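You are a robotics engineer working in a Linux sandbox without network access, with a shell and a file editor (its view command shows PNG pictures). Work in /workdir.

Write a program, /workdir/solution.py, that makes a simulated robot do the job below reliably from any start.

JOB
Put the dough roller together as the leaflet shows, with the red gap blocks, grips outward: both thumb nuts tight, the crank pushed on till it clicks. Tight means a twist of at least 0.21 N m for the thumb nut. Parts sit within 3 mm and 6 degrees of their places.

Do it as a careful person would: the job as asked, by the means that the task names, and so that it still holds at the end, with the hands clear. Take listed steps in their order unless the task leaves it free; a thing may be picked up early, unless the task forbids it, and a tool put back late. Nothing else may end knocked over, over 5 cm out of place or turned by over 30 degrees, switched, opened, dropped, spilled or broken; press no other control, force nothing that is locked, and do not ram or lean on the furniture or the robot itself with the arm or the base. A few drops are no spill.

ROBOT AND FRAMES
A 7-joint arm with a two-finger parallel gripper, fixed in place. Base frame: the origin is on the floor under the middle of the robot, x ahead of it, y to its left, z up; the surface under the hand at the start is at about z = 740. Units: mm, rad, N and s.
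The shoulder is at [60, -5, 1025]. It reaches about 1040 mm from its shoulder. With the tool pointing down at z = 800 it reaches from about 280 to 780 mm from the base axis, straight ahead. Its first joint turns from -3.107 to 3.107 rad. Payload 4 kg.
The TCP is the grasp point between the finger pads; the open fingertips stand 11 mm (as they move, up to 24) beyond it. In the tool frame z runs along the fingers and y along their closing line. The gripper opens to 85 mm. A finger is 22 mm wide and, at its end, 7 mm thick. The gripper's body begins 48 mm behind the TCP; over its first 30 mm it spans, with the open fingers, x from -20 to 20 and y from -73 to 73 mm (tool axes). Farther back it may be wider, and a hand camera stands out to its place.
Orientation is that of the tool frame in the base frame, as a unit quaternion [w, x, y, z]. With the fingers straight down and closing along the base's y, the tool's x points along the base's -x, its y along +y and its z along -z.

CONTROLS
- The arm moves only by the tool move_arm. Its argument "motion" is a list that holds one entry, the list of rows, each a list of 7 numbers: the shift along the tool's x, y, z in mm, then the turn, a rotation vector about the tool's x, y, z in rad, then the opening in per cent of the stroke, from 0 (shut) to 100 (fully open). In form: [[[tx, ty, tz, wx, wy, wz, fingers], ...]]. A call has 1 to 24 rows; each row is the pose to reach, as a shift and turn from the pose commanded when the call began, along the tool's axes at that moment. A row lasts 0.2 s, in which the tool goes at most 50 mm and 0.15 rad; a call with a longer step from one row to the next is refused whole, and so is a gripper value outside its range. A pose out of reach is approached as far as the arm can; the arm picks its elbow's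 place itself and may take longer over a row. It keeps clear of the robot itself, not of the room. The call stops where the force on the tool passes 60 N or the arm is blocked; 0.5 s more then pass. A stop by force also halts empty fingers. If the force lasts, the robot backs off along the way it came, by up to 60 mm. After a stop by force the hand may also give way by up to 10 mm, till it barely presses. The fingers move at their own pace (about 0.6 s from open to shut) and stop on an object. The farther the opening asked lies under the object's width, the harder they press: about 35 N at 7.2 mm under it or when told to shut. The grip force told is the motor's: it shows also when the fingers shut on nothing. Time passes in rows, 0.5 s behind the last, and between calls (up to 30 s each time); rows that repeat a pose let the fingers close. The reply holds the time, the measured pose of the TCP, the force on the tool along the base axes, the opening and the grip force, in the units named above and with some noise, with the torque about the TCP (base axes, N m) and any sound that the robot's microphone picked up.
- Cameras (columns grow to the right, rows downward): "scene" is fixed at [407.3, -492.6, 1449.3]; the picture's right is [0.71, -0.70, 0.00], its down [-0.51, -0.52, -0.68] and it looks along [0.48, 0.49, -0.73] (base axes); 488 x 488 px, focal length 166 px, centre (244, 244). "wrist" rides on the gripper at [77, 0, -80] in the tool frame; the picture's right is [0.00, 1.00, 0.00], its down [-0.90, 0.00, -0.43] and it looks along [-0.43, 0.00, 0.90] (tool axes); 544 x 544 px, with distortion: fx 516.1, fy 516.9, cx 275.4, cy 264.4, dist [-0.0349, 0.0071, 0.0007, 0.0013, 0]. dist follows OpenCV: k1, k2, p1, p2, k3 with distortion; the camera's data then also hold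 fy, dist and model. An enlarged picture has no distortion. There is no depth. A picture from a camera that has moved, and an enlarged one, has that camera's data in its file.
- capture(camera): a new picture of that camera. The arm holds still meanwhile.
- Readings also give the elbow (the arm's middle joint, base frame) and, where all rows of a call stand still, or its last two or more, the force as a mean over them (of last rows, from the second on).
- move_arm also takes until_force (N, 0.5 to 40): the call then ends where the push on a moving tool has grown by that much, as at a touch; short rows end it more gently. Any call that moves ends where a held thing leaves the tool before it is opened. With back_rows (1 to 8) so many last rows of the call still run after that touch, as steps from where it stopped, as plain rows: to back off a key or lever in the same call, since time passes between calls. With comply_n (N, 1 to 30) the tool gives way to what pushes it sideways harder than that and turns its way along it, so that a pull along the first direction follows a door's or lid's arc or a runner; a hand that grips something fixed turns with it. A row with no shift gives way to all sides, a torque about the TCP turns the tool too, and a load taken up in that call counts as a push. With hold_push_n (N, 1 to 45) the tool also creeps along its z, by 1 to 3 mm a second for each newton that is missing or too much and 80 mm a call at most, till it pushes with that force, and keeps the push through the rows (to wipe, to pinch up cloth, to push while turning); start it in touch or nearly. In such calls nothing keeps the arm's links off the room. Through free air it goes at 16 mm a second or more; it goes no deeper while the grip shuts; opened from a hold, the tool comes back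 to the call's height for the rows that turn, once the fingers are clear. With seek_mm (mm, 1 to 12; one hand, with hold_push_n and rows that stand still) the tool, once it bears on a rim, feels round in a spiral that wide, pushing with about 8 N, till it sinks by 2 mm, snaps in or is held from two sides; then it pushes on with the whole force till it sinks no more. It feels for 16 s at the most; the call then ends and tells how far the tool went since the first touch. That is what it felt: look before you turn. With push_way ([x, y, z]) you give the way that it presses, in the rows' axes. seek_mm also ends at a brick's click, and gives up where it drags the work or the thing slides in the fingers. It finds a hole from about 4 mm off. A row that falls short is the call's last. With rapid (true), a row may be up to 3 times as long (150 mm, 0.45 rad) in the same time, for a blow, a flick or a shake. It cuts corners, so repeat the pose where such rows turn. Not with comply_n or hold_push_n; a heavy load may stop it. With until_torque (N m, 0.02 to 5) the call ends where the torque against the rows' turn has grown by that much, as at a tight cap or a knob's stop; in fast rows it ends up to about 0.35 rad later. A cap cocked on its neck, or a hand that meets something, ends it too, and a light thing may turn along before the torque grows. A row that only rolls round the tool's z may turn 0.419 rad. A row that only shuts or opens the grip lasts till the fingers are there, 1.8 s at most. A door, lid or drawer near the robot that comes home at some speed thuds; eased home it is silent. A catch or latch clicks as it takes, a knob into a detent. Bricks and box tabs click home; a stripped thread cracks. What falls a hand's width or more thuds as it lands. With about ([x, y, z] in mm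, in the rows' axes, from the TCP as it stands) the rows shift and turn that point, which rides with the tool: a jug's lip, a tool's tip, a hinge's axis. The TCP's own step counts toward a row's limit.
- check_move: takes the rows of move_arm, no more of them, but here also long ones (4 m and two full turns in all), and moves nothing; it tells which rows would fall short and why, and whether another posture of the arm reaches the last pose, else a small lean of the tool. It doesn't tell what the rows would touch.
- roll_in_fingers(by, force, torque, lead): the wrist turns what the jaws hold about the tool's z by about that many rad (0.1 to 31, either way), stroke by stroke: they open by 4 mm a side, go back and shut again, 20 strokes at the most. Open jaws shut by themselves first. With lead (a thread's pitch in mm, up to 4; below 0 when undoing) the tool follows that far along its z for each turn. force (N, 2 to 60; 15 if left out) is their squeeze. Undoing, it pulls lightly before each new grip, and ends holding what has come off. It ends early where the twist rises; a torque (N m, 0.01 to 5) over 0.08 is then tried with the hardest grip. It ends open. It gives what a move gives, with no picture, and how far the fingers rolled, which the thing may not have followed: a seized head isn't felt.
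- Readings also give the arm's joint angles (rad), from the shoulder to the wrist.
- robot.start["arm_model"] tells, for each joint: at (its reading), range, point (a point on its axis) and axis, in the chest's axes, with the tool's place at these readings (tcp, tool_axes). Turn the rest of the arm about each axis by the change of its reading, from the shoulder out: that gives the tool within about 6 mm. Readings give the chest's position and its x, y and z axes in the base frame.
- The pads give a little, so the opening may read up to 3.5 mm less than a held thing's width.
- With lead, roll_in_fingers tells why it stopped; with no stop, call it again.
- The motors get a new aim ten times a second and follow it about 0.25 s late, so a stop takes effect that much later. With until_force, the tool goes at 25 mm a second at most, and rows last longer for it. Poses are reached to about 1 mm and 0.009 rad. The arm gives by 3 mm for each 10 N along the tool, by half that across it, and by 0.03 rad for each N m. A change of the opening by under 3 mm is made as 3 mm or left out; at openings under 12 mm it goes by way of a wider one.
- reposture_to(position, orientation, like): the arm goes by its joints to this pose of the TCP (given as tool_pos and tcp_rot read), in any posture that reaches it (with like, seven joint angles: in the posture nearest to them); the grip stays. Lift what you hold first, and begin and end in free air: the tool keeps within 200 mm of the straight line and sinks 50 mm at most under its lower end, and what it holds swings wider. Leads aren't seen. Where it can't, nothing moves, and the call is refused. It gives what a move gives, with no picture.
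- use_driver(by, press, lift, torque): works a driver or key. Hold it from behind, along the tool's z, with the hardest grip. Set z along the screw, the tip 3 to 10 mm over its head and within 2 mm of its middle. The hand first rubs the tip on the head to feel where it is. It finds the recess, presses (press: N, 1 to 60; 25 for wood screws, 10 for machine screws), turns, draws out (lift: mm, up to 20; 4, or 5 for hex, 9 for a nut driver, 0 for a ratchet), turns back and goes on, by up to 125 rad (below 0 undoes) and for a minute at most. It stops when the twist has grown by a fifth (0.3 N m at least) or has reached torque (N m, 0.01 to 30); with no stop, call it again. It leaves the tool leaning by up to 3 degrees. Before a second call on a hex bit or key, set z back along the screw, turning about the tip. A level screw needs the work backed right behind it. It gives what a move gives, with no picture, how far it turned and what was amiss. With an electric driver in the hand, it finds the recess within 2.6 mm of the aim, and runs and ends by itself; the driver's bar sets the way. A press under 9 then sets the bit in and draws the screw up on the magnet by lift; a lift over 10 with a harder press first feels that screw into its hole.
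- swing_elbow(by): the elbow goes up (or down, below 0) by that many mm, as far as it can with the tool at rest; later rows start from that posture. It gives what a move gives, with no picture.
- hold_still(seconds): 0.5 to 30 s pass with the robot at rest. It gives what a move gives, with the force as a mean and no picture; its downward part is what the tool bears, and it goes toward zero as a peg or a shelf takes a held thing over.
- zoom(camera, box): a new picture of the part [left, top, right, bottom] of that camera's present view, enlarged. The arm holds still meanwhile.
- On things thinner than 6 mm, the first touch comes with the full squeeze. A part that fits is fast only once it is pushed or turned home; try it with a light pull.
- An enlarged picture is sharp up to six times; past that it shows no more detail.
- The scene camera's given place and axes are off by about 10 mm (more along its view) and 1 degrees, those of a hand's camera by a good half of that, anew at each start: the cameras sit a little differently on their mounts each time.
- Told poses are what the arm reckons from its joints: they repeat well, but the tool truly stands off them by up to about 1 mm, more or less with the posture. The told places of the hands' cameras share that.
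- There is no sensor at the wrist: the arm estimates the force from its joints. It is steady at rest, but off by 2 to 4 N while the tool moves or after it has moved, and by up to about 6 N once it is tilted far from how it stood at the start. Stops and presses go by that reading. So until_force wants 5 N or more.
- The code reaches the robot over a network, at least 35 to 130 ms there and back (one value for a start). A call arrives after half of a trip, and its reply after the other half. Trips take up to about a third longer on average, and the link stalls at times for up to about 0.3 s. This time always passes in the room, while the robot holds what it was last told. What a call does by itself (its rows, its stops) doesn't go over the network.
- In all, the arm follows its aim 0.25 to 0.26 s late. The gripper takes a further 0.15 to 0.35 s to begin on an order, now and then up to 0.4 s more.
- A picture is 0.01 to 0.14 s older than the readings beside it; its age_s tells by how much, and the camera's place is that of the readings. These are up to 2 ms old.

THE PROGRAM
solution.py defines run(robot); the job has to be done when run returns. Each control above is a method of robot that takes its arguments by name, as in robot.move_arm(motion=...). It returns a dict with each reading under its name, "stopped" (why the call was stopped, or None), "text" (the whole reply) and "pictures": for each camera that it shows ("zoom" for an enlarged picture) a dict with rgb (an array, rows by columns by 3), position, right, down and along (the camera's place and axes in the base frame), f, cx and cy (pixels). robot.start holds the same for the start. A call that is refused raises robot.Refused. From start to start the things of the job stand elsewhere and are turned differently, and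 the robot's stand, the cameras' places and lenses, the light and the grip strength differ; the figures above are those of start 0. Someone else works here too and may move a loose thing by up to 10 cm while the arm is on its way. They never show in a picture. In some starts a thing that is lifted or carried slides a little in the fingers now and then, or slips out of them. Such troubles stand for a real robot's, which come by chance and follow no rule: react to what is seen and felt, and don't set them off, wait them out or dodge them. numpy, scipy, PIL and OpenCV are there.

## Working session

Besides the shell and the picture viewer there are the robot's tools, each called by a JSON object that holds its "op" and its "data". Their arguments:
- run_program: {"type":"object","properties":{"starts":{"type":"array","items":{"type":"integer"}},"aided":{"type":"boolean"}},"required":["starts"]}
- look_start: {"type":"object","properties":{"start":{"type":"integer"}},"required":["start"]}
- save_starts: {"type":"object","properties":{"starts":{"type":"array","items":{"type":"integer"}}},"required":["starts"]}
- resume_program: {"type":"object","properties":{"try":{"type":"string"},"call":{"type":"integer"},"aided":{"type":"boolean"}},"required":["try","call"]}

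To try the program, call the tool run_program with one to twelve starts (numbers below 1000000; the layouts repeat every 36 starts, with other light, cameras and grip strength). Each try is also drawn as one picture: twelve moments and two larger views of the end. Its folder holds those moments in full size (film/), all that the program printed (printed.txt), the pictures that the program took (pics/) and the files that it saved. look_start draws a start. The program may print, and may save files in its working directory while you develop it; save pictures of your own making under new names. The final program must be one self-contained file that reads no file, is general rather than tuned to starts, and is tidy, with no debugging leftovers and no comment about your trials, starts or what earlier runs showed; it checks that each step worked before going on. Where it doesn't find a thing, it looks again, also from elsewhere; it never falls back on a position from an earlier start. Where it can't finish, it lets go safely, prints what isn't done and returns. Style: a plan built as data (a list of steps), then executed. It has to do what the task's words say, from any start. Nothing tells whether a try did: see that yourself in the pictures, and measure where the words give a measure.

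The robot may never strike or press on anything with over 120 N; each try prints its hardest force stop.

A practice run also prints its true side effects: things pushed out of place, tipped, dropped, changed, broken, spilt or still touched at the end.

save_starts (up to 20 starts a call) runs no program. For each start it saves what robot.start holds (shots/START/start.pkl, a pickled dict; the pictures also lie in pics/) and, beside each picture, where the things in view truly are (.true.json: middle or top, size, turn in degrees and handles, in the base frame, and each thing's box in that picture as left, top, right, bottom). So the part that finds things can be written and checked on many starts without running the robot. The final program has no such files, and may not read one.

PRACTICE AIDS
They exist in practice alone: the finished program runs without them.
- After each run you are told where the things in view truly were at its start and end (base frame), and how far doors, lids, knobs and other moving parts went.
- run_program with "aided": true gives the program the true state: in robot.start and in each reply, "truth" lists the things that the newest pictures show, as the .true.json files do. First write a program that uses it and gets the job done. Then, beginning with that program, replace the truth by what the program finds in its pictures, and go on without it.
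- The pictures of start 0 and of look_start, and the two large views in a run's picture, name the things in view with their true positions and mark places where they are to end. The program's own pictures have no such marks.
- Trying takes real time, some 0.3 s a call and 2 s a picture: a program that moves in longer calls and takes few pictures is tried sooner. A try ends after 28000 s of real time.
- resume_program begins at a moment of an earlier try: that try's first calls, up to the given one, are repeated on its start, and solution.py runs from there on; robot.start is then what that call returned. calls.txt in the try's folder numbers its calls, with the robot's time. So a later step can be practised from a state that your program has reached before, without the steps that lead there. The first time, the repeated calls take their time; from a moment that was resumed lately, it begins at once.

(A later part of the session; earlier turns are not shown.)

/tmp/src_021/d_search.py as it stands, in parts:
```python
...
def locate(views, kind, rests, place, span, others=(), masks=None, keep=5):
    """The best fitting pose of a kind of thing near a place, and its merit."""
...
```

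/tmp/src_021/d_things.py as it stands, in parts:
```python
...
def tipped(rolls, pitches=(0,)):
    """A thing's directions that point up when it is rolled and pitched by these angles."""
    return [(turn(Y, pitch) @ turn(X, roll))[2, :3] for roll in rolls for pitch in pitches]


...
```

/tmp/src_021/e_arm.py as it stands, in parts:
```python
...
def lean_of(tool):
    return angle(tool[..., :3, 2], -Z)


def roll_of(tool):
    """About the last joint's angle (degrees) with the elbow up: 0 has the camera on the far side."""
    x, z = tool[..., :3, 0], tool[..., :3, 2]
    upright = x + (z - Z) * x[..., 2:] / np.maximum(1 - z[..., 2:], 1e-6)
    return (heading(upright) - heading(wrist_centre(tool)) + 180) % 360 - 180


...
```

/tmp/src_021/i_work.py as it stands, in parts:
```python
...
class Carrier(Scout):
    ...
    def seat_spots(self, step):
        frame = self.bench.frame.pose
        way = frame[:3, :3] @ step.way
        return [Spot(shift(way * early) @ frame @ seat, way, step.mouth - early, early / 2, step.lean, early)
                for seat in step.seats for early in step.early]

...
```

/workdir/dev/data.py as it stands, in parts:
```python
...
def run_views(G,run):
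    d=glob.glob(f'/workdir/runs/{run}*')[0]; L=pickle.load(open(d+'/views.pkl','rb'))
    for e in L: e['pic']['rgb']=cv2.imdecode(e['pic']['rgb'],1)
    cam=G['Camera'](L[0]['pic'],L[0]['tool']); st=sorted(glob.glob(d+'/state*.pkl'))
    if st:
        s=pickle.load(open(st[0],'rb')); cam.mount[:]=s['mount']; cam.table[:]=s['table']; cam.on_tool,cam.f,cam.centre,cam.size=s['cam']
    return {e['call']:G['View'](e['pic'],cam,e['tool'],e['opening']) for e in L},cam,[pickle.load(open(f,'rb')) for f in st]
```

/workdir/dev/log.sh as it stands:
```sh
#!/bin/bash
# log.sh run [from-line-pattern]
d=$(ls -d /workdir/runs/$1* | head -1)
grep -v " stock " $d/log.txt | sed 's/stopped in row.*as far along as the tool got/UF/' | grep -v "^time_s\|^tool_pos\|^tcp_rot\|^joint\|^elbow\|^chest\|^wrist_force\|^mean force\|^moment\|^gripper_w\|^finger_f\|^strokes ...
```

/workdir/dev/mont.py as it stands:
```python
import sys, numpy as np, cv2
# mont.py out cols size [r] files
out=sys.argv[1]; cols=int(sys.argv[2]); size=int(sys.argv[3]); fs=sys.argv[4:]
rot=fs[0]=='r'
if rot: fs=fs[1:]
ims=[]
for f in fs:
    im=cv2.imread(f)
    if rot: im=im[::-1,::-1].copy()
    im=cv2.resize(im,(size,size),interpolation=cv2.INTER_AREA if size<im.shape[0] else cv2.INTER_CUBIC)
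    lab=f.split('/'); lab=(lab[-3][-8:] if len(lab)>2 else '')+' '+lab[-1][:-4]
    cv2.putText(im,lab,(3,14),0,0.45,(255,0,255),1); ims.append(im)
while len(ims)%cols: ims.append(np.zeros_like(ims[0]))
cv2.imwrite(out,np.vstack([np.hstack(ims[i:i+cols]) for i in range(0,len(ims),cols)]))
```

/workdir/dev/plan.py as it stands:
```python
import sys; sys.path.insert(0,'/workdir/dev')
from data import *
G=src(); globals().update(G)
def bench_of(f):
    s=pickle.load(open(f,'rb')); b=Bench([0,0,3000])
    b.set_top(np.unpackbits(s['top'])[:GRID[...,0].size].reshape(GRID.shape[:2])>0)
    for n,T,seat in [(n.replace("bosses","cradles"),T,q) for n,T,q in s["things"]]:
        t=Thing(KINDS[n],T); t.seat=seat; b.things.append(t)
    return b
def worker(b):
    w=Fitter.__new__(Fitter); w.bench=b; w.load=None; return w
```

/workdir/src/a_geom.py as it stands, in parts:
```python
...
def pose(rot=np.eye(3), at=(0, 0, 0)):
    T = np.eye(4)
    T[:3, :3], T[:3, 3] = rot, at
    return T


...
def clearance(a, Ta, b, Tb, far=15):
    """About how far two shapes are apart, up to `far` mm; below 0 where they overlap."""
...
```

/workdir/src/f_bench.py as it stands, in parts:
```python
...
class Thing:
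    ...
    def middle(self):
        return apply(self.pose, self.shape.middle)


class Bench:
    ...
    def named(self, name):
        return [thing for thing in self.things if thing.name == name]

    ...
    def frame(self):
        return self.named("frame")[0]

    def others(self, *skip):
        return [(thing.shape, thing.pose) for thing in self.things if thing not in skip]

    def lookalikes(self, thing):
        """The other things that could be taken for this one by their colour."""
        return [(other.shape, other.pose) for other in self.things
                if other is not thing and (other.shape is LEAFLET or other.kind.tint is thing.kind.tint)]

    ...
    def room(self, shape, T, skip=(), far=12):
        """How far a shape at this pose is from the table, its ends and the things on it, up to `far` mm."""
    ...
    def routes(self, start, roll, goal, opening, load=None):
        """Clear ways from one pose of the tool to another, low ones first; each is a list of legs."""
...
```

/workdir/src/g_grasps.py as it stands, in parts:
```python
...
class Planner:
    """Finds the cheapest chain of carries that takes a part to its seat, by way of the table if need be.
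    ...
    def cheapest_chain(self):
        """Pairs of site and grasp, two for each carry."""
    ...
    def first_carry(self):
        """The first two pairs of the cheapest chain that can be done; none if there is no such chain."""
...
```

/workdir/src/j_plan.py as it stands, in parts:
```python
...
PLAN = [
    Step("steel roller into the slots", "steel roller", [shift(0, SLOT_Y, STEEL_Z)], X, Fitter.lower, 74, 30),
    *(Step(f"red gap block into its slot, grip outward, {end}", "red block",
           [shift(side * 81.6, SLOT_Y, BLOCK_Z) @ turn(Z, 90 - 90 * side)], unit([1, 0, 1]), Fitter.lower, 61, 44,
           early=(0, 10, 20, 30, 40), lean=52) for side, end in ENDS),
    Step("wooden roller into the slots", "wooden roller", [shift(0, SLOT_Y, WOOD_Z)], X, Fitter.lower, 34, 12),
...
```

{"op": "run_program", "data": {"starts": [72,77,88,94,78,80,84,86]}}

```text
start 72: the program ran to its end; ended at 866 s after 413 calls; force stops 0; side effects: none; picture: runs/021_start72/film.png
truly, at the start (base frame, mm): dough roller frame middle [535.0, -82.0, 813.0], turned 77.0 degrees; steel roller middle [664.0, -340.0, 768.0], turned 0.0 degrees; wooden roller middle [589.0, -350.0, 768.0], turned 0.0 degrees; feed table middle [437.0, -354.0, 770.0], turned -38.0 degrees; red gap block middle [454.0, 133.0, 764.0], turned 53.0 degrees; red gap block middle [555.0, 111.0, 750.0], turned 170.0 degrees; top bridge middle [452.0, 262.0, 765.0], turned -83.0 degrees; thumb nut middle [687.0, 147.0, 757.0], turned -149.0 degrees; thumb nut middle [628.0, 68.0, 747.0], turned 101.0 degrees; roller crank middle [554.0, 247.0, 761.0], turned -178.0 degrees; dough roller leaflet middle [305.0, -63.0, 873.0], turned 92.0 degrees; crank board middle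 [570.0, 244.0, 745.0], turned 92.0 degrees; blue gap block middle [614.0, 277.0, 763.0], turned -88.0 degrees; blue gap block middle [612.0, 334.0, 763.0], turned 92.0 degrees
truly, at the end (base frame, mm): dough roller frame middle [535.0, -82.0, 813.0], turned 77.0 degrees; steel roller middle [520.0, -69.0, 800.0], turned -13.0 degrees; wooden roller middle [518.0, -79.0, 840.0], turned 168.0 degrees; feed table middle [570.0, -89.0, 793.0], turned 77.0 degrees; red gap block middle [500.0, -158.0, 820.0], turned -103.0 degrees; red gap block middle [536.0, 2.0, 820.0], turned 77.0 degrees; top bridge middle [518.0, -77.0, 861.0], turned -103.0 degrees; thumb nut middle [482.0, -147.0, 877.0], turned -140.0 degrees; thumb nut middle [554.0, -9.0, 877.0], turned 135.0 degrees; roller crank middle [544.0, 38.0, 781.0], turned 169.0 degrees; dough roller leaflet middle [305.0, -63.0, 873.0], turned 92.0 degrees; crank board middle [570.0, 244.0, 745.0], turned 92.0 degrees; blue gap block middle [612.0, 334.0, 763.0], turned 92.0 degrees

start 77: the program ran to its end; ended at 842 s after 366 calls; force stops 0; side effects: none; picture: runs/021_start77/film.png
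truly, at the start (base frame, mm): dough roller frame middle [613.0, -135.0, 813.0], turned 76.0 degrees; steel roller middle [714.0, -390.0, 768.0], turned 0.0 degrees; wooden roller middle [639.0, -400.0, 768.0], turned 0.0 degrees; feed table middle [506.0, -345.0, 789.0], turned -106.0 degrees; red gap block middle [617.0, 51.0, 750.0], turned 44.0 degrees; red gap block middle [617.0, 256.0, 764.0], turned -112.0 degrees; top bridge middle [472.0, 228.0, 760.0], turned -145.0 degrees; thumb nut middle [736.0, 192.0, 757.0], turned -97.0 degrees; thumb nut middle [701.0, 28.0, 747.0], turned 122.0 degrees; roller crank middle [605.0, 183.0, 761.0], turned 180.0 degrees; crank board middle [620.0, 180.0, 745.0], turned 90.0 degrees; blue gap block middle [665.0, 211.0, 763.0], turned -90.0 degrees; dough roller leaflet middle [355.0, -110.0, 873.0], turned 90.0 degrees; blue gap block middle [665.0, 269.0, 763.0], turned 90.0 degrees
truly, at the end (base frame, mm): dough roller frame middle [613.0, -135.0, 813.0], turned 76.0 degrees; steel roller middle [598.0, -122.0, 800.0], turned -14.0 degrees; wooden roller middle [596.0, -131.0, 840.0], turned 166.0 degrees; feed table middle [647.0, -143.0, 793.0], turned -104.0 degrees; red gap block middle [615.0, -52.0, 820.0], turned 76.0 degrees; red gap block middle [576.0, -211.0, 820.0], turned -104.0 degrees; top bridge middle [596.0, -131.0, 861.0], turned -104.0 degrees; thumb nut middle [559.0, -199.0, 877.0], turned -126.0 degrees; thumb nut middle [633.0, -63.0, 877.0], turned 152.0 degrees; roller crank middle [623.0, -15.0, 781.0], turned 167.0 degrees; crank board middle [620.0, 180.0, 745.0], turned 90.0 degrees; dough roller leaflet middle [355.0, -110.0, 873.0], turned 90.0 degrees; blue gap block middle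 [665.0, 269.0, 763.0], turned 90.0 degrees; roller board middle [620.0, -390.0, 755.0], turned 90.0 degrees

start 88: the program ran to its end; ended at 874 s after 394 calls; force stops 0; side effects: none; picture: runs/021_start88/film.png
truly, at the start (base frame, mm): dough roller frame middle [647.0, -102.0, 813.0], turned 178.0 degrees; steel roller middle [665.0, -372.0, 768.0], turned -2.0 degrees; wooden roller middle [590.0, -380.0, 768.0], turned -2.0 degrees; feed table middle [512.0, -437.0, 789.0], turned -90.0 degrees; red gap block middle [480.0, 53.0, 756.0], turned -67.0 degrees; red gap block middle [662.0, 255.0, 764.0], turned 137.0 degrees; top bridge middle [473.0, 200.0, 765.0], turned 93.0 degrees; thumb nut middle [632.0, 128.0, 757.0], turned 178.0 degrees; thumb nut middle [688.0, 11.0, 747.0], turned -102.0 degrees; roller crank middle [555.0, 208.0, 761.0], turned -177.0 degrees; crank board middle [571.0, 205.0, 745.0], turned 93.0 degrees; blue gap block middle [614.0, 239.0, 763.0], turned -87.0 degrees; blue gap block middle [611.0, 296.0, 763.0], turned 93.0 degrees; dough roller leaflet middle [306.0, -102.0, 873.0], turned 91.0 degrees
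truly, at the end (base frame, mm): dough roller frame middle [647.0, -102.0, 813.0], turned 178.0 degrees; steel roller middle [638.0, -119.0, 800.0], turned 88.0 degrees; wooden roller middle [646.0, -119.0, 840.0], turned 88.0 degrees; feed table middle [649.0, -66.0, 793.0], turned 178.0 degrees; red gap block middle [565.0, -117.0, 820.0], turned 178.0 degrees; top bridge middle [648.0, -120.0, 861.0], turned -2.0 degrees; thumb nut middle [721.0, -142.0, 877.0], turned 143.0 degrees; thumb nut middle [573.0, -97.0, 877.0], turned 174.0 degrees; roller crank middle [528.0, -115.0, 781.0], turned 85.0 degrees; dough roller leaflet middle [306.0, -102.0, 873.0], turned 91.0 degrees; roller board middle [571.0, -369.0, 755.0], turned 88.0 degrees; crank board middle [571.0, 205.0, 745.0], turned 93.0 degrees

start 94: the program ran to its end; ended at 998 s after 461 calls; force stops 0; side effects: none; picture: runs/021_start94/film.png
truly, at the start (base frame, mm): dough roller frame middle [688.0, -54.0, 813.0], turned -173.0 degrees; steel roller middle [755.0, -314.0, 768.0], turned 2.0 degrees; wooden roller middle [681.0, -327.0, 768.0], turned 2.0 degrees; feed table middle [581.0, -309.0, 789.0], turned 6.0 degrees; red gap block middle [550.0, 76.0, 750.0], turned -160.0 degrees; red gap block middle [757.0, 308.0, 764.0], turned -80.0 degrees; top bridge middle [563.0, 232.0, 765.0], turned 88.0 degrees; thumb nut middle [726.0, 63.0, 747.0], turned 176.0 degrees; thumb nut middle [757.0, 113.0, 757.0], turned -14.0 degrees; roller crank middle [646.0, 233.0, 761.0], turned 178.0 degrees; crank board middle [661.0, 229.0, 745.0], turned 88.0 degrees; blue gap block middle [707.0, 258.0, 763.0], turned -92.0 degrees; blue gap block middle [709.0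, 316.0, 763.0], turned 88.0 degrees; dough roller leaflet middle [405.0, -60.0, 873.0], turned 90.0 degrees
truly, at the end (base frame, mm): dough roller frame middle [688.0, -54.0, 813.0], turned -173.0 degrees; steel roller middle [681.0, -72.0, 800.0], turned 97.0 degrees; wooden roller middle [691.0, -71.0, 840.0], turned 97.0 degrees; feed table middle [683.0, -18.0, 793.0], turned 8.0 degrees; red gap block middle [610.0, -82.0, 820.0], turned -173.0 degrees; top bridge middle [690.0, -72.0, 861.0], turned 7.0 degrees; thumb nut middle [613.0, -61.0, 877.0], turned 84.0 degrees; roller crank middle [572.0, -87.0, 781.0], turned -82.0 degrees; dough roller leaflet middle [405.0, -60.0, 873.0], turned 90.0 degrees; roller board middle [660.0, -318.0, 755.0], turned 92.0 degrees; crank board middle [661.0, 229.0, 745.0], turned 88.0 degrees

start 78: the program ran to its end; ended at 356 s after 219 calls; force stops 0; side effects: none; picture: runs/021_start78/film.png
truly, at the start (base frame, mm): dough roller frame middle [612.0, -80.0, 813.0], turned -93.0 degrees; steel roller middle [713.0, -352.0, 768.0], turned 2.0 degrees; wooden roller middle [639.0, -364.0, 768.0], turned 2.0 degrees; feed table middle [560.0, -301.0, 789.0], turned -107.0 degrees; red gap block middle [661.0, 154.0, 764.0], turned -93.0 degrees; red gap block middle [549.0, 95.0, 750.0], turned 22.0 degrees; top bridge middle [523.0, 250.0, 765.0], turned 87.0 degrees; roller crank middle [605.0, 250.0, 761.0], turned 177.0 degrees; dough roller leaflet middle [355.0, -68.0, 873.0], turned 92.0 degrees; crank board middle [621.0, 246.0, 745.0], turned 87.0 degrees; roller board middle [620.0, -355.0, 755.0], turned 92.0 degrees
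truly, at the end (base frame, mm): dough roller frame middle [612.0, -80.0, 813.0], turned -93.0 degrees; wooden roller middle [639.0, -364.0, 768.0], turned 2.0 degrees; feed table middle [560.0, -301.0, 789.0], turned -107.0 degrees; red gap block middle [321.0, -401.0, 750.0], turned 129.0 degrees; top bridge middle [523.0, 250.0, 765.0], turned 87.0 degrees; dough roller leaflet middle [355.0, -68.0, 873.0], turned 92.0 degrees; roller board middle [619.0, -355.0, 755.0], turned 92.0 degrees
Stopped: no way was found to carry the red block. Not done: red gap block into its slot, grip outward, crank side; red gap block into its slot, grip outward, other side; wooden roller into the slots; bridge onto the studs; thumb nut tight on its stud, crank side; thumb nut tight on its stud, other side; feed table into its sockets; crank pushed on till it clicks; crank's handle straight down.

start 80: the program ran to its end; ended at 1117 s after 521 calls; force stops 0; side effects: none; picture: runs/021_start80/film.png
truly, at the start (base frame, mm): dough roller frame middle [627.0, -52.0, 813.0], turned 21.0 degrees; steel roller middle [714.0, -340.0, 768.0], turned 0.0 degrees; wooden roller middle [639.0, -350.0, 768.0], turned 0.0 degrees; feed table middle [491.0, -410.0, 784.0], turned 51.0 degrees; red gap block middle [633.0, 159.0, 764.0], turned 135.0 degrees; top bridge middle [506.0, 175.0, 760.0], turned 88.0 degrees; roller crank middle [605.0, 233.0, 761.0], turned 180.0 degrees; dough roller leaflet middle [355.0, -60.0, 873.0], turned 90.0 degrees; roller board middle [620.0, -340.0, 755.0], turned 90.0 degrees
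truly, at the end (base frame, mm): dough roller frame middle [627.0, -52.0, 813.0], turned 21.0 degrees; steel roller middle [631.0, -32.0, 800.0], turned -69.0 degrees; wooden roller middle [622.0, -36.0, 840.0], turned 111.0 degrees; feed table middle [643.0, -95.0, 776.0], turned 21.0 degrees; red gap block middle [698.0, -6.0, 820.0], turned 20.0 degrees; red gap block middle [545.0, -65.0, 820.0], turned -159.0 degrees; top bridge middle [621.0, -35.0, 861.0], turned 21.0 degrees; thumb nut middle [544.0, -44.0, 877.0], turned -90.0 degrees; thumb nut middle [698.0, -28.0, 877.0], turned 167.0 degrees; roller crank middle [605.0, 233.0, 761.0], turned 180.0 degrees; roller board middle [620.0, -340.0, 755.0], turned 90.0 degrees; dough roller leaflet middle [355.0, -60.0, 873.0], turned 90.0 degrees; crank board middle [620.0, 230.0, 745.0], turned 90.0 degrees
Stopped: no way was found to carry the feed table. Not done: feed table into its sockets; crank pushed on till it clicks; crank's handle straight down.

start 84: the program ran to its end; ended at 1208 s after 615 calls; force stops 0; side effects: none; picture: runs/021_start84/film.png
truly, at the start (base frame, mm): dough roller frame middle [687.0, -74.0, 813.0], turned -86.0 degrees; steel roller middle [715.0, -397.0, 768.0], turned -2.0 degrees; wooden roller middle [640.0, -404.0, 768.0], turned -2.0 degrees; feed table middle [513.0, -449.0, 775.0], turned -149.0 degrees; red gap block middle [592.0, 114.0, 764.0], turned 35.0 degrees; top bridge middle [522.0, 180.0, 765.0], turned 90.0 degrees; roller crank middle [604.0, 183.0, 761.0], turned 180.0 degrees; dough roller leaflet middle [355.0, -110.0, 873.0], turned 90.0 degrees; roller board middle [621.0, -393.0, 755.0], turned 88.0 degrees
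truly, at the end (base frame, mm): dough roller frame middle [687.0, -74.0, 813.0], turned -86.0 degrees; steel roller middle [705.0, -82.0, 800.0], turned -177.0 degrees; wooden roller middle [704.0, -72.0, 840.0], turned 4.0 degrees; feed table middle [651.0, -76.0, 793.0], turned 94.0 degrees; red gap block middle [710.0, -154.0, 820.0], turned -86.0 degrees; top bridge middle [704.0, -74.0, 861.0], turned -86.0 degrees; thumb nut middle [689.0, -149.0, 877.0], turned 12.0 degrees; roller crank middle [711.0, -191.0, 781.0], turned 4.0 degrees; roller board middle [621.0, -393.0, 755.0], turned 88.0 degrees; dough roller leaflet middle [355.0, -110.0, 873.0], turned 90.0 degrees

start 86: the program ran to its end; ended at 920 s after 394 calls; force stops 0; side effects: none; picture: runs/021_start86/film.png
truly, at the start (base frame, mm): dough roller frame middle [547.0, -48.0, 813.0], turned -8.0 degrees; steel roller middle [659.0, -348.0, 768.0], turned -1.0 degrees; wooden roller middle [584.0, -356.0, 768.0], turned -1.0 degrees; feed table middle [480.0, -344.0, 789.0], turned 89.0 degrees; red gap block middle [614.0, 123.0, 764.0], turned -92.0 degrees; red gap block middle [542.0, 292.0, 764.0], turned 80.0 degrees; top bridge middle [468.0, 197.0, 765.0], turned 89.0 degrees; roller crank middle [556.0, 218.0, 761.0], turned 178.0 degrees; roller board middle [565.0, -346.0, 755.0], turned 89.0 degrees; dough roller leaflet middle [305.0, -60.0, 873.0], turned 90.0 degrees
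truly, at the end (base frame, mm): dough roller frame middle [547.0, -48.0, 813.0], turned -8.0 degrees; steel roller middle [559.0, -32.0, 800.0], turned -98.0 degrees; wooden roller middle [549.0, -31.0, 840.0], turned 82.0 degrees; feed table middle [542.0, -83.0, 793.0], turned -8.0 degrees; red gap block middle [630.0, -43.0, 820.0], turned -9.0 degrees; red gap block middle [468.0, -18.0, 820.0], turned 171.0 degrees; top bridge middle [550.0, -30.0, 861.0], turned -8.0 degrees; thumb nut middle [621.0, -62.0, 877.0], turned -7.0 degrees; thumb nut middle [478.0, 0.0, 877.0], turned -73.0 degrees; roller crank middle [668.0, -45.0, 782.0], turned 82.0 degrees; crank board middle [571.0, 214.0, 745.0], turned 88.0 degrees; blue gap block middle [619.0, 301.0, 763.0], turned 88.0 degrees; dough roller leaflet middle [305.0, -60.0, 873.0], turned 90.0 degrees; roller board middle [563.0, -346.0, 755.0], turned 89.0 degrees
```

```bash
cd /workdir && W=170 dev/log.sh 021_start78 | tail -n +17 | cut -c1-190 | head -90; echo; W=170 dev/log.sh 021_start80 | sed -n '/STEP feed/,$p' | head -40
```

```text
 100   183s c116 gripped 16.80 35.90 [0.7 0.8 0.7] [-0.6 0.4 0.5 | -0.1 -0.2 -0.2]
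 101   184s c116 lifted 16.80 [1.3 0.6 0.6]
 107   193s c117 in hand 0.63 [-0.7 0.0 -0.4 | -0.1 -0.1 0.1]
 108   195s c117 fed in -0.42 [1.0 -2.1 0.6] None
 117   206s c119 inspect red block 0.78 <352.1 -447.3 757.0 yaw-167 tilt90>
 120   206s c120 plan red block site 1 width 14 cost 0.00 7.05 9.15 lean 40.23 49.99 roll 28.59 -55.18 early 0 open 32 32 tries 0 2 chain 1
 123   211s c120 before grasp 0.84 [-0.3 0.3 -0.1 | -0.1 -0.0 0.0]
 127   219s c120 gripped 14.00 35.60 [0.1 1.5 -2.8] [-0.7 0.4 0.2 | -0.3 0.1 -0.3]
 128   220s c120 lifted 14.00 [1.0 0.0 -3.0]
 133   226s c120 in hand 0.45 [0.0 0.1 0.1 | 0.1 -0.2 0.0]
 133   226s c120 slid? 0.58 [-4.6 -0.0 9.2 | -0.0 9.1 -0.0]
 133   226s c120 frame 0.72 [-0.0 -0.4 0.0 | -0.0 0.0 -0.0]
 133   226s c120 new hold None
 133   226s c120 TROUBLE the red block can't be brought to its place <623.8 -192.6 900.3 yaw-93 tilt130>
 138   233s c121 in hand 0.55 [0.5 0.0 0.1 | 0.0 -0.0 0.0]
 138   233s c121 slid? 0.52 [-1.7 0.1 4.2 | 0.0 6.4 0.0]
 139   235s c121 fed in -1.21 [0.9 1.2 -0.2] None
 148   245s c123 inspect red block 0.33 <313.2 -425.3 765.1 yaw112 tilt90>
 175   268s c158 find again red block 0.70 <332.8 -391.6 750.0 yaw129 tilt91>
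 183   310s c160 inspect red block 0.84 <332.6 -391.6 750.7 yaw129 tilt90>
 183   310s c161 TROUBLE no way was found to carry the red block <288.9 -378.4 912.3 yaw153 tilt180>
 189   317s c163 inspect red block 0.82 <332.7 -391.7 750.9 yaw129 tilt90>
 189   317s c164 TROUBLE no way was found to carry the red block <299.6 -433.1 913.7 yaw-117 tilt180>
 195   325s c167 inspect red block 0.84 <332.7 -391.3 750.9 yaw129 tilt90>
 195   325s c168 TROUBLE no way was found to carry the red block <288.0 -378.4 913.7 yaw153 tilt179>
 201   332s c170 inspect red block 0.80 <332.6 -391.5 750.6 yaw129 tilt90>
 201   332s c171 TROUBLE no way was found to carry the red block <320.4 -439.8 913.3 yaw-87 tilt180>
 207   340s c173 inspect red block 0.84 <332.6 -391.5 750.4 yaw129 tilt90>
 207   340s c174 TROUBLE no way was found to carry the red block <287.3 -379.0 913.7 yaw153 tilt180>
 213   349s c176 inspect red block 0.78 <333.0 -391.8 750.5 yaw128 tilt92>
 213   349s c177 TROUBLE no way was found to carry the red block <339.3 -435.5 913.1 yaw-57 tilt180>
 219   356s c179 inspect red block 0.82 <332.8 -391.6 751.5 yaw128 tilt93>
 219   356s c180 TROUBLE no way was found to carry the red block <286.9 -419.0 913.2 yaw-146 tilt180>

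 331   854s c90 STEP feed table into its sockets 
 337   861s c92 inspect feed table 0.70 <519.1 -435.6 798.2 yaw-129 tilt110>
 340   861s c92 plan feed table site 8 width 4.60 cost 0.00 4.07 3.16 lean 20.66 21.50 roll 15.99 23.00 early 2 open 22.60 22.60 tries 0 30 chain 2
 343   866s c92 before grasp 0.72 [0.3 0.4 0.1 | 0.2 -0.1 -0.2]
 347   873s c93 gripped 5.30 38.60 [-0.2 -0.2 0.4] [-0.1 0.4 0.2 | 0.0 -0.1 0.1]
 348   874s c93 lifted 4.70 [0.6 -1.3 -2.2]
 351   877s c93 TROUBLE stopped in row 6: the held thing left the tool <347.5 -452.5 837.3 yaw-30 tilt159>
 360   888s c95 inspect feed table 0.32 <366.1 -371.4 789.4 yaw49 tilt112>
 387   912s c107 find again feed table 0.60 <451.1 -444.0 743.1 yaw-131 tilt67>
 387   912s c134 find askew feed table 0.61 <555.2 -93.8 796.6 yaw-43 tilt75>
 393   950s c136 inspect feed table 0.23 <526.7 -137.7 816.4 yaw-157 tilt122>
 420   977s c147 find again feed table 0.75 <452.5 -445.8 743.8 yaw-131 tilt68>
 426   998s c150 inspect feed table 0.80 <452.0 -444.1 743.4 yaw-131 tilt68>
 429   998s c150 plan feed table site 1 width 4.60 cost 0.00 6.55 4.23 lean 37.67 29.86 roll 22.58 -44.52 early 0 open 22.60 22.60 tries 0 2 chain 1
 432  1004s c150 before grasp 0.64 [0.7 0.3 0.1 | -0.2 0.1 -0.3]
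 436  1011s c150 gripped 4.70 38.90 [0.2 -1.5 0.1] [0.1 -0.4 0.2 | -0.2 0.2 0.0]
 437  1013s c150 lifted 4.70 [-0.1 -2.1 -2.2]
 442  1019s c150 in hand 0.63 [-0.3 -0.2 -0.5 | 0.1 0.4 -0.0]
 442  1019s c151 frame 0.70 [-1.2 1.0 -0.0 | 0.0 -0.0 -0.1]
 444  1022s c151 fed in 8.07 [1.5 -3.4 1.1] UF
 445  1024s c151 fed in 8.21 [1.1 -2.2 -0.2] UF
 454  1033s c151 frame 0.56 [0.6 -0.4 0.1 | 0.0 0.0 0.1]
 454  1033s c151 at seat? feed table 0.27 8.16 2.46
 461  1044s c151 frame 0.62 [0.2 -0.3 0.2 | 0.0 -0.0 -0.0]
 461  1044s c152 at seat? feed table 0.20 8.00 2.84
 467  1050s c154 inspect feed table 0.72 <657.1 -131.7 767.9 yaw-159 tilt76>
 485  1068s c160 TROUBLE no way was found to carry the feed table <552.1 278.2 1160.1 yaw-6 tilt139>
 491  1082s c162 inspect feed table 0.81 <656.8 -131.6 766.9 yaw-159 tilt76>
 491  1082s c162 TROUBLE no way was found to carry the feed table <618.9 -128.2 938.6 yaw-129 tilt180>
 497  1089s c164 inspect feed table 0.85 <657.0 -131.9 767.2 yaw-159 tilt76>
 497  1089s c165 TROUBLE no way was found to carry the feed table <675.4 -121.3 937.5 yaw-40 tilt180>
 503  1096s c167 inspect feed table 0.85 <657.1 -131.9 767.6 yaw-159 tilt76>
 503  1096s c167 TROUBLE no way was found to carry the feed table <618.8 -128.9 937.7 yaw-130 tilt180>
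 509  1103s c169 inspect feed table 0.85 <657.0 -131.8 767.4 yaw-159 tilt76>
 509  1103s c169 TROUBLE no way was found to carry the feed table <675.9 -120.5 938.4 yaw-39 tilt180>
 515  1110s c172 inspect feed table 0.85 <657.0 -131.9 767.4 yaw-159 tilt76>
 515  1110s c172 TROUBLE no way was found to carry the feed table <619.6 -128.4 937.9 yaw-130 tilt180>
 521  1117s c174 inspect feed table 0.83 <656.9 -131.8 767.2 yaw-159 tilt77>
 521  1117s c174 TROUBLE no way was found to carry the feed table <675.3 -120.9 937.6 yaw-39 tilt180>
```

```bash
cd /workdir && for s in 72 77 88 94 84 86; do echo "== $s"; grep -h "TROUBLE\|CRASH\|REFUSED\|SOUND\|slid\|find a\|new hold" runs/021_start$s/log.txt | cut -c1-170; done
```

```text
== 72
 147   214s c61 slid? 0.50 [-0.0 -0.0 0.3 | 0.0 0.1 0.0]
 329   761s c79 slid? 0.70 [-8.6 -0.1 8.3 | -0.5 -4.3 -0.7]
 329   761s c79 new hold 2.63
 369   801s c81 SOUND ['heard: snap']
== 77
 356   832s c125 SOUND ['heard: snap']
== 88
 383   863s c146 SOUND ['heard: snap']
== 94
  95   178s c109 TROUBLE the red block is no longer where it was <555.8 76.9 822.7 yaw110 tilt177>
 129   210s c133 find again red block 0 None
 129   210s c153 find askew red block 0.10 <734.1 48.9 752.4 yaw-135 tilt90>
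 129   210s c155 find again red block 0.69 <761.1 309.8 748.5 yaw-81 tilt4>
 451   988s c193 SOUND ['heard: snap']
== 84
  89   158s c54 slid? 0.46 [5.5 -0.2 -4.5 | -0.6 15.2 0.1]
 122   202s c59 slid? 0.39 [-0.2 0.0 0.2 | 0.2 1.5 -0.1]
 156   247s c63 slid? 0.52 [7.5 -0.2 6.1 | 0.0 -0.5 -0.3]
 328   802s c78 slid? 0.50 [-1.8 -0.0 -1.5 | 0.0 -6.1 -0.1]
 355   834s c81 slid? 0.70 [-7.6 -0.1 -2.3 | -0.2 -9.2 -0.4]
 355   834s c81 new hold 5.83
 416   901s c88 slid? 0.11 [14.6 0.0 23.4 | -0.0 15.0 0.0]
 459   976s c116 TROUBLE the fingers missed the feed table <270.0 -508.7 861.4 yaw-8 tilt170>
 493  1012s c130 find again feed table 0.74 <380.5 -539.6 743.8 yaw-97 tilt68>
 552  1108s c137 slid? 0.70 [1.9 -0.4 0.7 | -0.7 2.0 -0.7]
 554  1111s c137 SOUND ['heard: snap']
== 86
 105   192s c167 slid? 0.33 [-21.0 0.1 14.5 | 0.2 -9.1 -0.0]
 109   195s c167 slid? 0.47 [-6.7 -0.1 5.0 | -0.6 24.8 -0.0]
 350   851s c189 SOUND ['heard: snap']
```

```bash
cd /workdir && W=170 dev/log.sh 021_start78 | head -17 | cut -c1-190; ls runs/021_start78/*.jpg | tr '\n' ' '; ls runs/021_start80/*.jpg | tail -22 | tr '\n' ' '; python dev/mont.py dev/m.png 3 500 runs/021_start80/ov0442.jpg runs/021_start80/ov0453.jpg runs/021_start80/ov0454.jpg runs/021_start80/ov0466.jpg runs/021_start80/ov0467.jpg runs/021_start80/ov0432.jpg; grep -a "^44[2-9] " runs/021_start80/replies.txt | cut -c1-420
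```

```text
  32    44s c11 calibrated [-4.9 1.4 -0.8 | 0.3 0.1 0.2] 0.68
  32    44s c51 STEP steel roller into the slots (np.int64(-650), np.int64(534))
  38    80s c52 inspect steel roller 0.65 <713.9 -361.2 767.4 yaw92 tilt0>
  59    94s c110 plan steel roller site 1 width 36 cost 0.50 5.95 4.86 lean 10.00 10.02 roll -56.90 95.47 early 0 open 54 54 tries 0 18 chain 1
  62   129s c110 before grasp 0.70 [-0.4 0.2 0.2 | 0.1 0.0 -0.1]
  66   136s c110 gripped 35.60 36.00 [0.7 1.9 0.9] [0.2 0.3 -0.1 | -0.1 -0.3 0.4]
  67   137s c110 lifted 35.60 [1.9 0.5 -4.3]
  73   147s c110 in hand 0.80 [0.6 0.5 -0.8 | -0.0 -0.1 0.5]
  73   147s c110 frame 0.67 [0.3 -0.4 0.3 | 0.0 0.0 -0.1]
  75   152s c110 fed in 0.14 [0.3 1.4 2.0] None
  84   162s c111 frame 0.66 [-0.1 0.6 0.5 | 0.0 -0.0 0.1]
  84   162s c112 at seat? steel roller 0.73 0.87 0.53
  84   162s c112 STEP red gap block into its slot, grip outward, crank side 
  90   168s c114 inspect red block 0.80 <544.0 108.7 751.0 yaw23 tilt90>
  93   168s c116 plan red block site 91 width 16.90 cost 28.71 8.03 12.00 lean 26.82 60.00 roll 9.33 -104.85 early 2 open 34.90 34.90 tries 0 26 chain 2
  96   176s c116 before grasp 0.84 [0.1 -0.1 -0.1 | 0.1 -0.1 -0.1]
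 100   183s c116 gripped 16.80 35.90 [0.7 0.8 0.7] [-0.6 0.4 0.5 | -0.1 -0.2 -0.2]
runs/021_start78/ov0035.jpg runs/021_start78/ov0038.jpg runs/021_start78/ov0062.jpg runs/021_start78/ov0073.jpg runs/021_start78/ov0081.jpg runs/021_start78/ov0084.jpg runs/021_start78/ov0087.jpg runs/021_start78/ov0090.jpg runs/021_start78/ov0096.jpg runs/021_start78/ov0107.jpg runs/021_start78/ov0114.jpg runs/021_start78/ov0117.jpg runs/021_start78/ov0123.jpg runs/021_start78/ov0133.jpg runs/021_start78/ov0138.jpg runs/021_start78/ov0180.jpg runs/021_start78/ov0183.jpg runs/021_start78/ov0186.jpg runs/021_start78/ov0189.jpg runs/021_start78/ov0192.jpg runs/021_start78/ov0195.jpg runs/021_start78/ov0198.jpg runs/021_start78/ov0201.jpg runs/021_start78/ov0204.jpg runs/021_start78/ov0207.jpg runs/021_start78/ov0210.jpg runs/021_start78/ov0213.jpg runs/021_start78/ov0216.jpg runs/021_start78/ov0219.jpg runs/021_start80/ov0423.jpg runs/021_start80/ov0426.jpg runs/021_start80/ov0432.jpg runs/021_start80/ov0442.jpg runs/021_start80/ov0451.jpg runs/021_start80/ov0454.jpg runs/021_start80/ov0458.jpg runs/021_start80/ov0461.jpg runs/021_start80/ov0464.jpg runs/021_start80/ov0467.jpg runs/021_start80/ov0488.jpg runs/021_start80/ov0491.jpg runs/021_start80/ov0494.jpg runs/021_start80/ov0497.jpg runs/021_start80/ov0500.jpg runs/021_start80/ov0503.jpg runs/021_start80/ov0506.jpg runs/021_start80/ov0509.jpg runs/021_start80/ov0512.jpg runs/021_start80/ov0515.jpg runs/021_start80/ov0518.jpg runs/021_start80/ov0521.jpg 442 zoom {'camera': 'wrist', 'box': [0.0, 0.0, 544.0, 544.0]} 
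443 move_arm {} time_s: 1020.3 | tool_pos: [595.5, -125.4, 867.8] | tcp_rot: [-0.15, 0.795, -0.546, -0.217] | wrist_force: [1.3, -4.2, 3.5] | moment: [0.34, 0.27, -0.28] | gripper_width: 4.7 | finger_force: 38.1 | joint angles: [-0.41, 1.016, 0.061, 0.92, -0.408, 1.616, -0.682] | elbow: [385.8, -148.0, 1245.9] | joints allow a turn about the tool's z of: [2.618, -4.189] | chest position: [0.1, 0.0, 1024.8] | chest ax
444 move_arm {'until_force': 9} time_s: 1022.1 | tool_pos: [595.0, -124.3, 852.1] | tcp_rot: [-0.15, 0.794, -0.546, -0.22] | wrist_force: [1.5, -3.4, 1.1] | moment: [0.31, 0.55, -0.11] | gripper_width: 4.7 | finger_force: 38.9 | joint angles: [-0.41, 1.035, 0.061, 0.932, -0.408, 1.592, -0.674] | elbow: [389.9, -149.1, 1238.9] | joints allow a turn about the tool's z of: [2.618, -4.363] | chest position: [0.1, 0.0, 10
445 move_arm {'until_force': 12} time_s: 1023.5 | tool_pos: [595.5, -123.6, 852.3] | tcp_rot: [-0.148, 0.797, -0.544, -0.217] | wrist_force: [1.1, -2.2, -0.2] | moment: [0.36, 0.6, -0.02] | gripper_width: 4.7 | finger_force: 38.8 | joint angles: [-0.405, 1.03, 0.061, 0.939, -0.407, 1.583, -0.672] | elbow: [390.0, -146.9, 1241.1] | joints allow a turn about the tool's z of: [2.618, -4.363] | chest position: [0.1, 0.0,
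446 move_arm {} time_s: 1024.8 | tool_pos: [595.5, -123.6, 852.4] | tcp_rot: [-0.149, 0.794, -0.548, -0.217] | wrist_force: [0.8, -2.2, 0.3] | mean force: [0.84, -2.22, 0.27] | moment: [0.34, 0.76, -0.2] | gripper_width: 22.9 | finger_force: 0.2 | joint angles: [-0.407, 1.028, 0.063, 0.944, -0.41, 1.578, -0.675] | elbow: [389.0, -147.1, 1242.1] | joints allow a turn about the tool's z of: [2.618, -4.363] | chest posi
447 move_arm {} time_s: 1026.2 | tool_pos: [604.5, -149.2, 899.5] | tcp_rot: [-0.149, 0.794, -0.548, -0.216] | wrist_force: [-0.1, -1.4, -0.7] | moment: [0.36, 0.43, -0.07] | gripper_width: 22.9 | finger_force: 0.1 | joint angles: [-0.438, 1.04, 0.068, 0.761, -0.407, 1.747, -0.714] | elbow: [386.0, -159.0, 1238.1] | joints allow a turn about the tool's z of: [2.443, -4.189] | chest position: [0.1, 0.0, 1024.8] | ches
448 move_arm {} time_s: 1027.9 | tool_pos: [604.2, -149.1, 899.6] | tcp_rot: [-0.149, 0.794, -0.548, -0.216] | wrist_force: [-0.2, -1.6, -0.6] | mean force: [-0.14, -1.63, -0.48] | moment: [0.42, 0.35, -0.11] | gripper_width: 85.2 | finger_force: 0.1 | joint angles: [-0.438, 1.038, 0.066, 0.763, -0.407, 1.747, -0.714] | elbow: [386.0, -159.0, 1238.1] | joints allow a turn about the tool's z of: [2.443, -4.189] | ches
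449 check_move {} every row is in reach[ WARN:0@0.013] global loadsave.cpp:275 findDecoder imread_('runs/021_start80/ov0453.jpg'): can't open/read file: check file path/integrity
Traceback (most recent call last):
  File "/workdir/dev/mont.py", line 10, in <module>
    im=cv2.resize(im,(size,size),interpolation=cv2.INTER_AREA if size<im.shape[0] else cv2.INTER_CUBIC)
                                                                      ^^^^^^^^
AttributeError: 'NoneType' object has no attribute 'shape'
```

```bash
cd /workdir && python dev/mont.py dev/m.png 3 500 runs/021_start80/ov0442.jpg runs/021_start80/ov0451.jpg runs/021_start80/ov0467.jpg runs/021_start78/ov0133.jpg runs/021_start78/ov0138.jpg runs/021_start78/ov0183.jpg
```

```text
(no output)
```

View /workdir/dev/m.png

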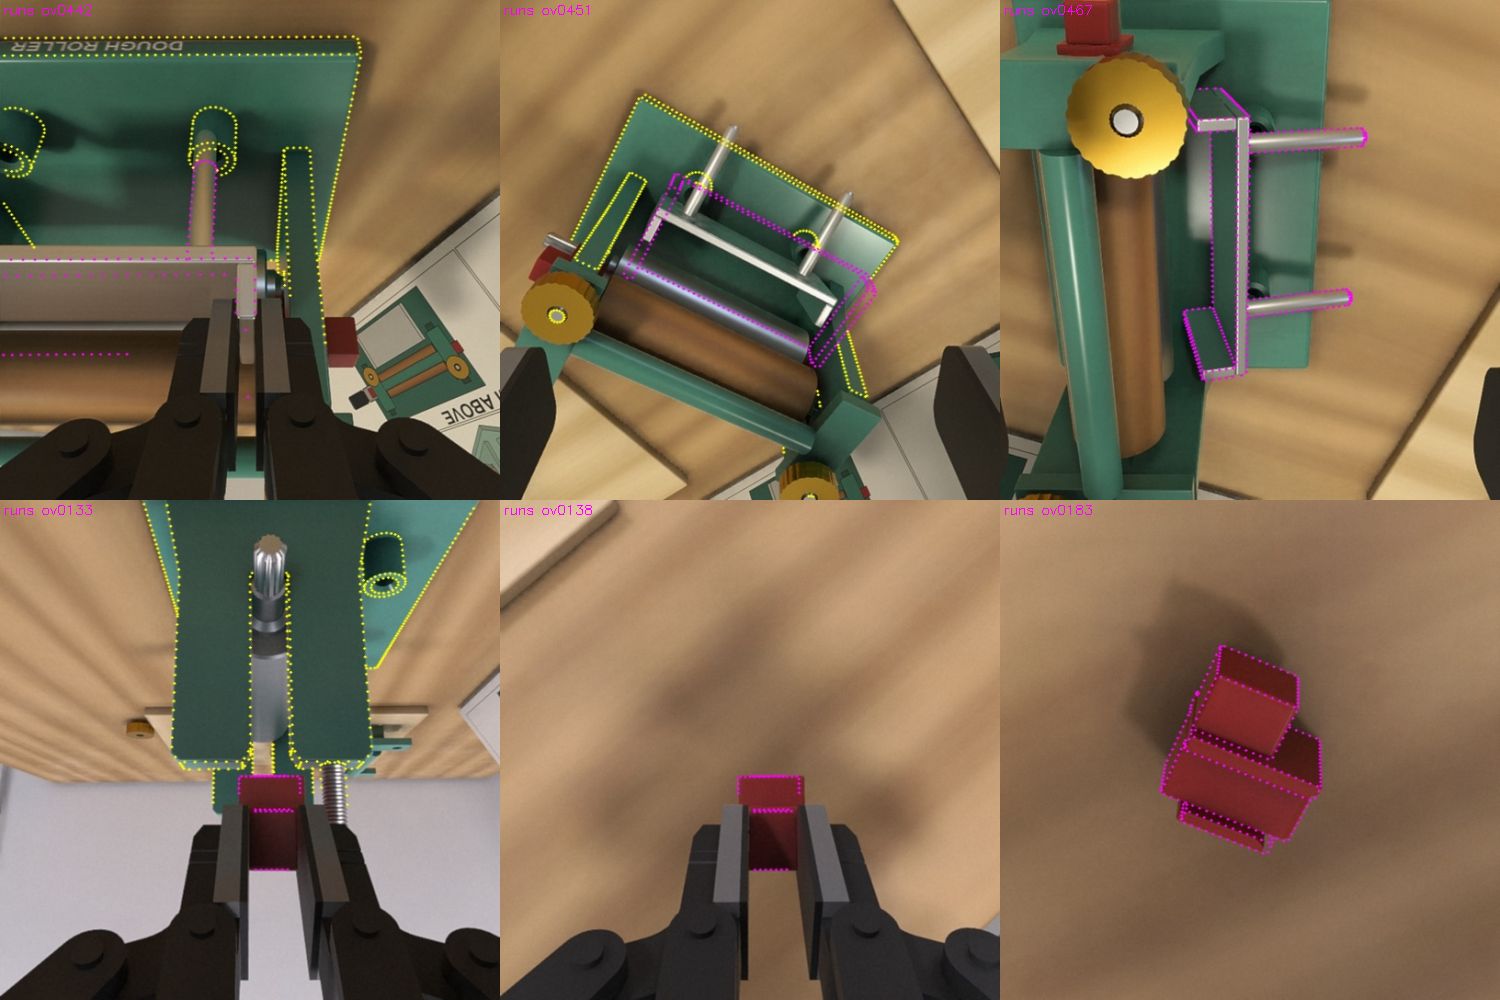

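```bash
cd /workdir/dev && cat > t30.py <<'EOF'
from plan import *
G['note']=lambda *a:None
for run,k,calls,name,pl in (('021_start78',1,(180,183),'red block',(332,-391,750)),('021_start80',7,(464,467),'feed table',(643,-95,776))):
    V,cam,st=run_views(G,run); b=bench_of(sorted(glob.glob(f'/workdir/runs/{run}/state*.pkl'))[k]); w=worker(b)
    th=min(b.named(name),key=lambda t:np.linalg.norm(t.middle-b.frame.middle)); vs=[V[c] for c in calls]
    rests=th.kind.rests+[(tipped([76])[0],765),(tipped([-76])[0],765),(tipped([104])[0],765),(tipped([104])[0],752)]
    s,th.pose=locate(vs,th.kind,rests,np.array(pl,float),22,b.others(th),b.lookalikes(th)); print(run,s,th.middle.round(),th.pose[2,:3].round(2))
    pickle.dump(th.pose,open(f'/tmp/{run}.pkl','wb'))
    p=Planner(b,th,w.seat_spots(PLAN[k])); print('ways',[(s.way.round(2),s.mouth) for s in p.sites[0]],'guess pickable',np.isfinite(p.costs[0]).sum(),'seatable',np.isfinite(p.costs[1]).sum())
    c=p.first_carry(); print([(s,p.grasps[g].width,round(lean_of(p.holds[s,g].tool))) for s,g in p.cheapest_chain()],len(p.holds),np.isfinite(p.costs[0]).sum(),np.isfinite(p.costs[1]).sum())
    print('parks',{tuple(s[0].part[:3,3].round(-2)[:2]) for s in p.sites[2:]}, 'room', b.room(th.shape,th.pose,[th]), [(o.name,round(clearance(th.shape,th.pose,o.shape,o.pose),1)) for o in b.things if o is not th and clearance(th.shape,th.pose,o.shape,o.pose)<15])
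    if c:
        pick=p.holds[c[0]]; v=vs[-1]; print('routes',len(list(b.routes(v.tool,roll_of(v.tool),pick.back,85))))
EOF
python t30.py
```

```text
021_start78 0.809097888110065 [ 322. -400.  750.] [ 0.06 -1.   -0.01]
ways [(array([0., 0., 1.]), 20)] guess pickable 198 seatable 339
[(0, np.float64(32.0), 45), (1, np.float64(32.0), 45)] 12 197 339
parks {(np.float64(300.0), np.float64(-400.0)), (np.float64(300.0), np.float64(-500.0)), (np.float64(500.0), np.float64(-400.0)), (np.float64(400.0), np.float64(-400.0)), (np.float64(400.0), np.float64(400.0)), (np.float64(400.0), np.float64(300.0))} room 0.510886155919934 []
routes 5
021_start80 0.723286250741161 [644. -96. 777.] [0.   0.97 0.23]
ways [(array([0., 0., 1.]), 140), (array([0., 0., 1.]), 140)] guess pickable 114 seatable 108
[] 114 0 108
parks {(np.float64(800.0), np.float64(100.0)), (np.float64(800.0), np.float64(0.0)), (np.float64(900.0), np.float64(100.0)), (np.float64(900.0), np.float64(0.0)), (np.float64(300.0), np.float64(-400.0)), (np.float64(400.0), np.float64(400.0)), (np.float64(400.0), np.float64(-400.0)), (np.float64(400.0), np.float64(-500.0)), (np.float64(400.0), np.float64(300.0))} room 0.15160573187867232 [('frame', np.float64(0.2)), ('steel roller', np.float64(9.5))]
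```

```bash
cd /workdir && grep -a "stock" runs/021_start78/log.txt | tail -n 32 | cut -c1-110; grep -a "stock\|find\|TROUBLE" runs/021_start94/log.txt | tail -n 18 | cut -c1-110
```

```text
  32    44s c20 stock steel roller 0.47 <714.8 -361.8 766.5 yaw-87 tilt0>
  32    44s c23 stock red block 0.63 <543.5 108.6 750.8 yaw23 tilt95>
  32    44s c25 stock red block 0.60 <662.0 155.1 750.0 yaw-92 tilt2>
  32    44s c26 stock blue block 0.70 <671.5 333.5 742.8 yaw88 tilt2>
  32    44s c28 stock blue block 0.71 <669.1 275.9 750.0 yaw-92 tilt5>
  32    44s c29 stock thumb nut 0.68 <695.4 202.6 749.4 yaw20 tilt2>
  32    44s c31 stock thumb nut 0.78 <773.3 175.0 740.7 yaw88 tilt2>
  32    44s c33 stock crank 0.71 <623.5 237.7 761.7 yaw87 tilt1>
  32    44s c51 stock feed table 0.82 <560.3 -300.3 749.4 yaw73 tilt0>
  56    94s c57 stock bridge 0.76 <522.8 251.1 764.6 yaw-93 tilt0>
  56    94s c58 stock board 0.88 <620.3 -354.9 738.2 yaw92 tilt0>
  56    94s c59 stock board 0.73 <621.1 246.1 738.3 yaw87 tilt1>
  56    94s c60 stock wooden roller 0.69 <640.0 -364.4 763.9 yaw92 tilt2>
  56    94s c63 stock red block 0.64 <543.7 108.7 750.4 yaw23 tilt95>
  56    94s c66 stock red block 0.62 <662.4 154.9 750.5 yaw-92 tilt2>
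  56    94s c67 stock blue block 0.73 <672.2 334.3 747.8 yaw87 tilt6>
  56    94s c68 stock blue block 0.70 <669.1 276.0 750.0 yaw-93 tilt4>
  56    94s c70 stock thumb nut 0.68 <695.9 202.9 749.1 yaw-97 tilt3>
  56    94s c71 stock thumb nut 0.73 <773.5 175.0 740.7 yaw146 tilt2>
  56    94s c77 stock crank 0.73 <623.8 237.8 761.6 yaw87 tilt1>
  56    94s c109 stock feed table 0.56 <557.4 -312.5 749.8 yaw-107 tilt5>
 175   268s c126 stock bridge 0.73 <523.0 251.2 764.1 yaw87 tilt1>
 175   268s c127 stock board 0.87 <620.0 -354.8 738.0 yaw92 tilt0>
 175   268s c128 stock board 0.69 <621.0 247.2 738.3 yaw87 tilt2>
 175   268s c128 stock wooden roller 0.65 <640.0 -364.5 762.5 yaw92 tilt3>
 175   268s c129 stock red block 0.57 <327.0 -397.7 748.9 yaw131 tilt6>
 175   268s c129 stock blue block 0.68 <672.1 334.1 750.2 yaw87 tilt5>
 175   268s c130 stock blue block 0.69 <668.9 276.5 750.2 yaw-92 tilt5>
 175   268s c131 stock thumb nut 0.69 <696.2 202.6 749.1 yaw44 tilt4>
 175   268s c132 stock thumb nut 0.74 <773.6 174.9 741.1 yaw132 tilt2>
 175   268s c134 stock crank 0.71 <623.8 238.3 760.6 yaw87 tilt1>
 175   268s c156 stock feed table 0.78 <560.3 -300.9 747.4 yaw-107 tilt0>
  56    96s c61 stock thumb nut 0.71 <727.8 64.1 740.1 yaw108 tilt2>
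  56    96s c68 stock crank 0.59 <666.1 221.4 762.5 yaw88 tilt1>
  56    96s c101 stock feed table 0.58 <573.2 -313.1 744.6 yaw5 tilt4>
  95   178s c109 TROUBLE the red block is no longer where it was <555.8 76.9 822.7 yaw110 tilt177>
 129   210s c116 stock bridge 0.70 <564.4 233.5 765.0 yaw-92 tilt3>
 129   210s c117 stock board 0.83 <661.5 -317.9 738.8 yaw92 tilt0>
 129   210s c117 stock board 0.68 <662.8 230.1 739.6 yaw88 tilt0>
 129   210s c118 stock wooden roller 0.69 <680.8 -327.3 766.4 yaw92 tilt0>
 129   210s c120 stock red block 0.65 <623.8 66.4 746.6 yaw-146 tilt90>
 129   210s c121 stock blue block 0.63 <711.1 260.4 751.9 yaw-91 tilt5>
 129   210s c122 stock blue block 0.62 <712.6 317.1 749.0 yaw89 tilt3>
 129   210s c123 stock thumb nut 0.64 <759.3 114.1 750.1 yaw1 tilt1>
 129   210s c124 stock thumb nut 0.70 <728.1 63.9 740.1 yaw75 tilt2>
 129   210s c126 stock crank 0.59 <666.2 221.2 761.4 yaw88 tilt2>
 129   210s c133 stock feed table 0.61 <587.7 -310.8 749.2 yaw5 tilt3>
 129   210s c133 find again red block 0 None
 129   210s c153 find askew red block 0.10 <734.1 48.9 752.4 yaw-135 tilt90>
 129   210s c155 find again red block 0.69 <761.1 309.8 748.5 yaw-81 tilt4>
```

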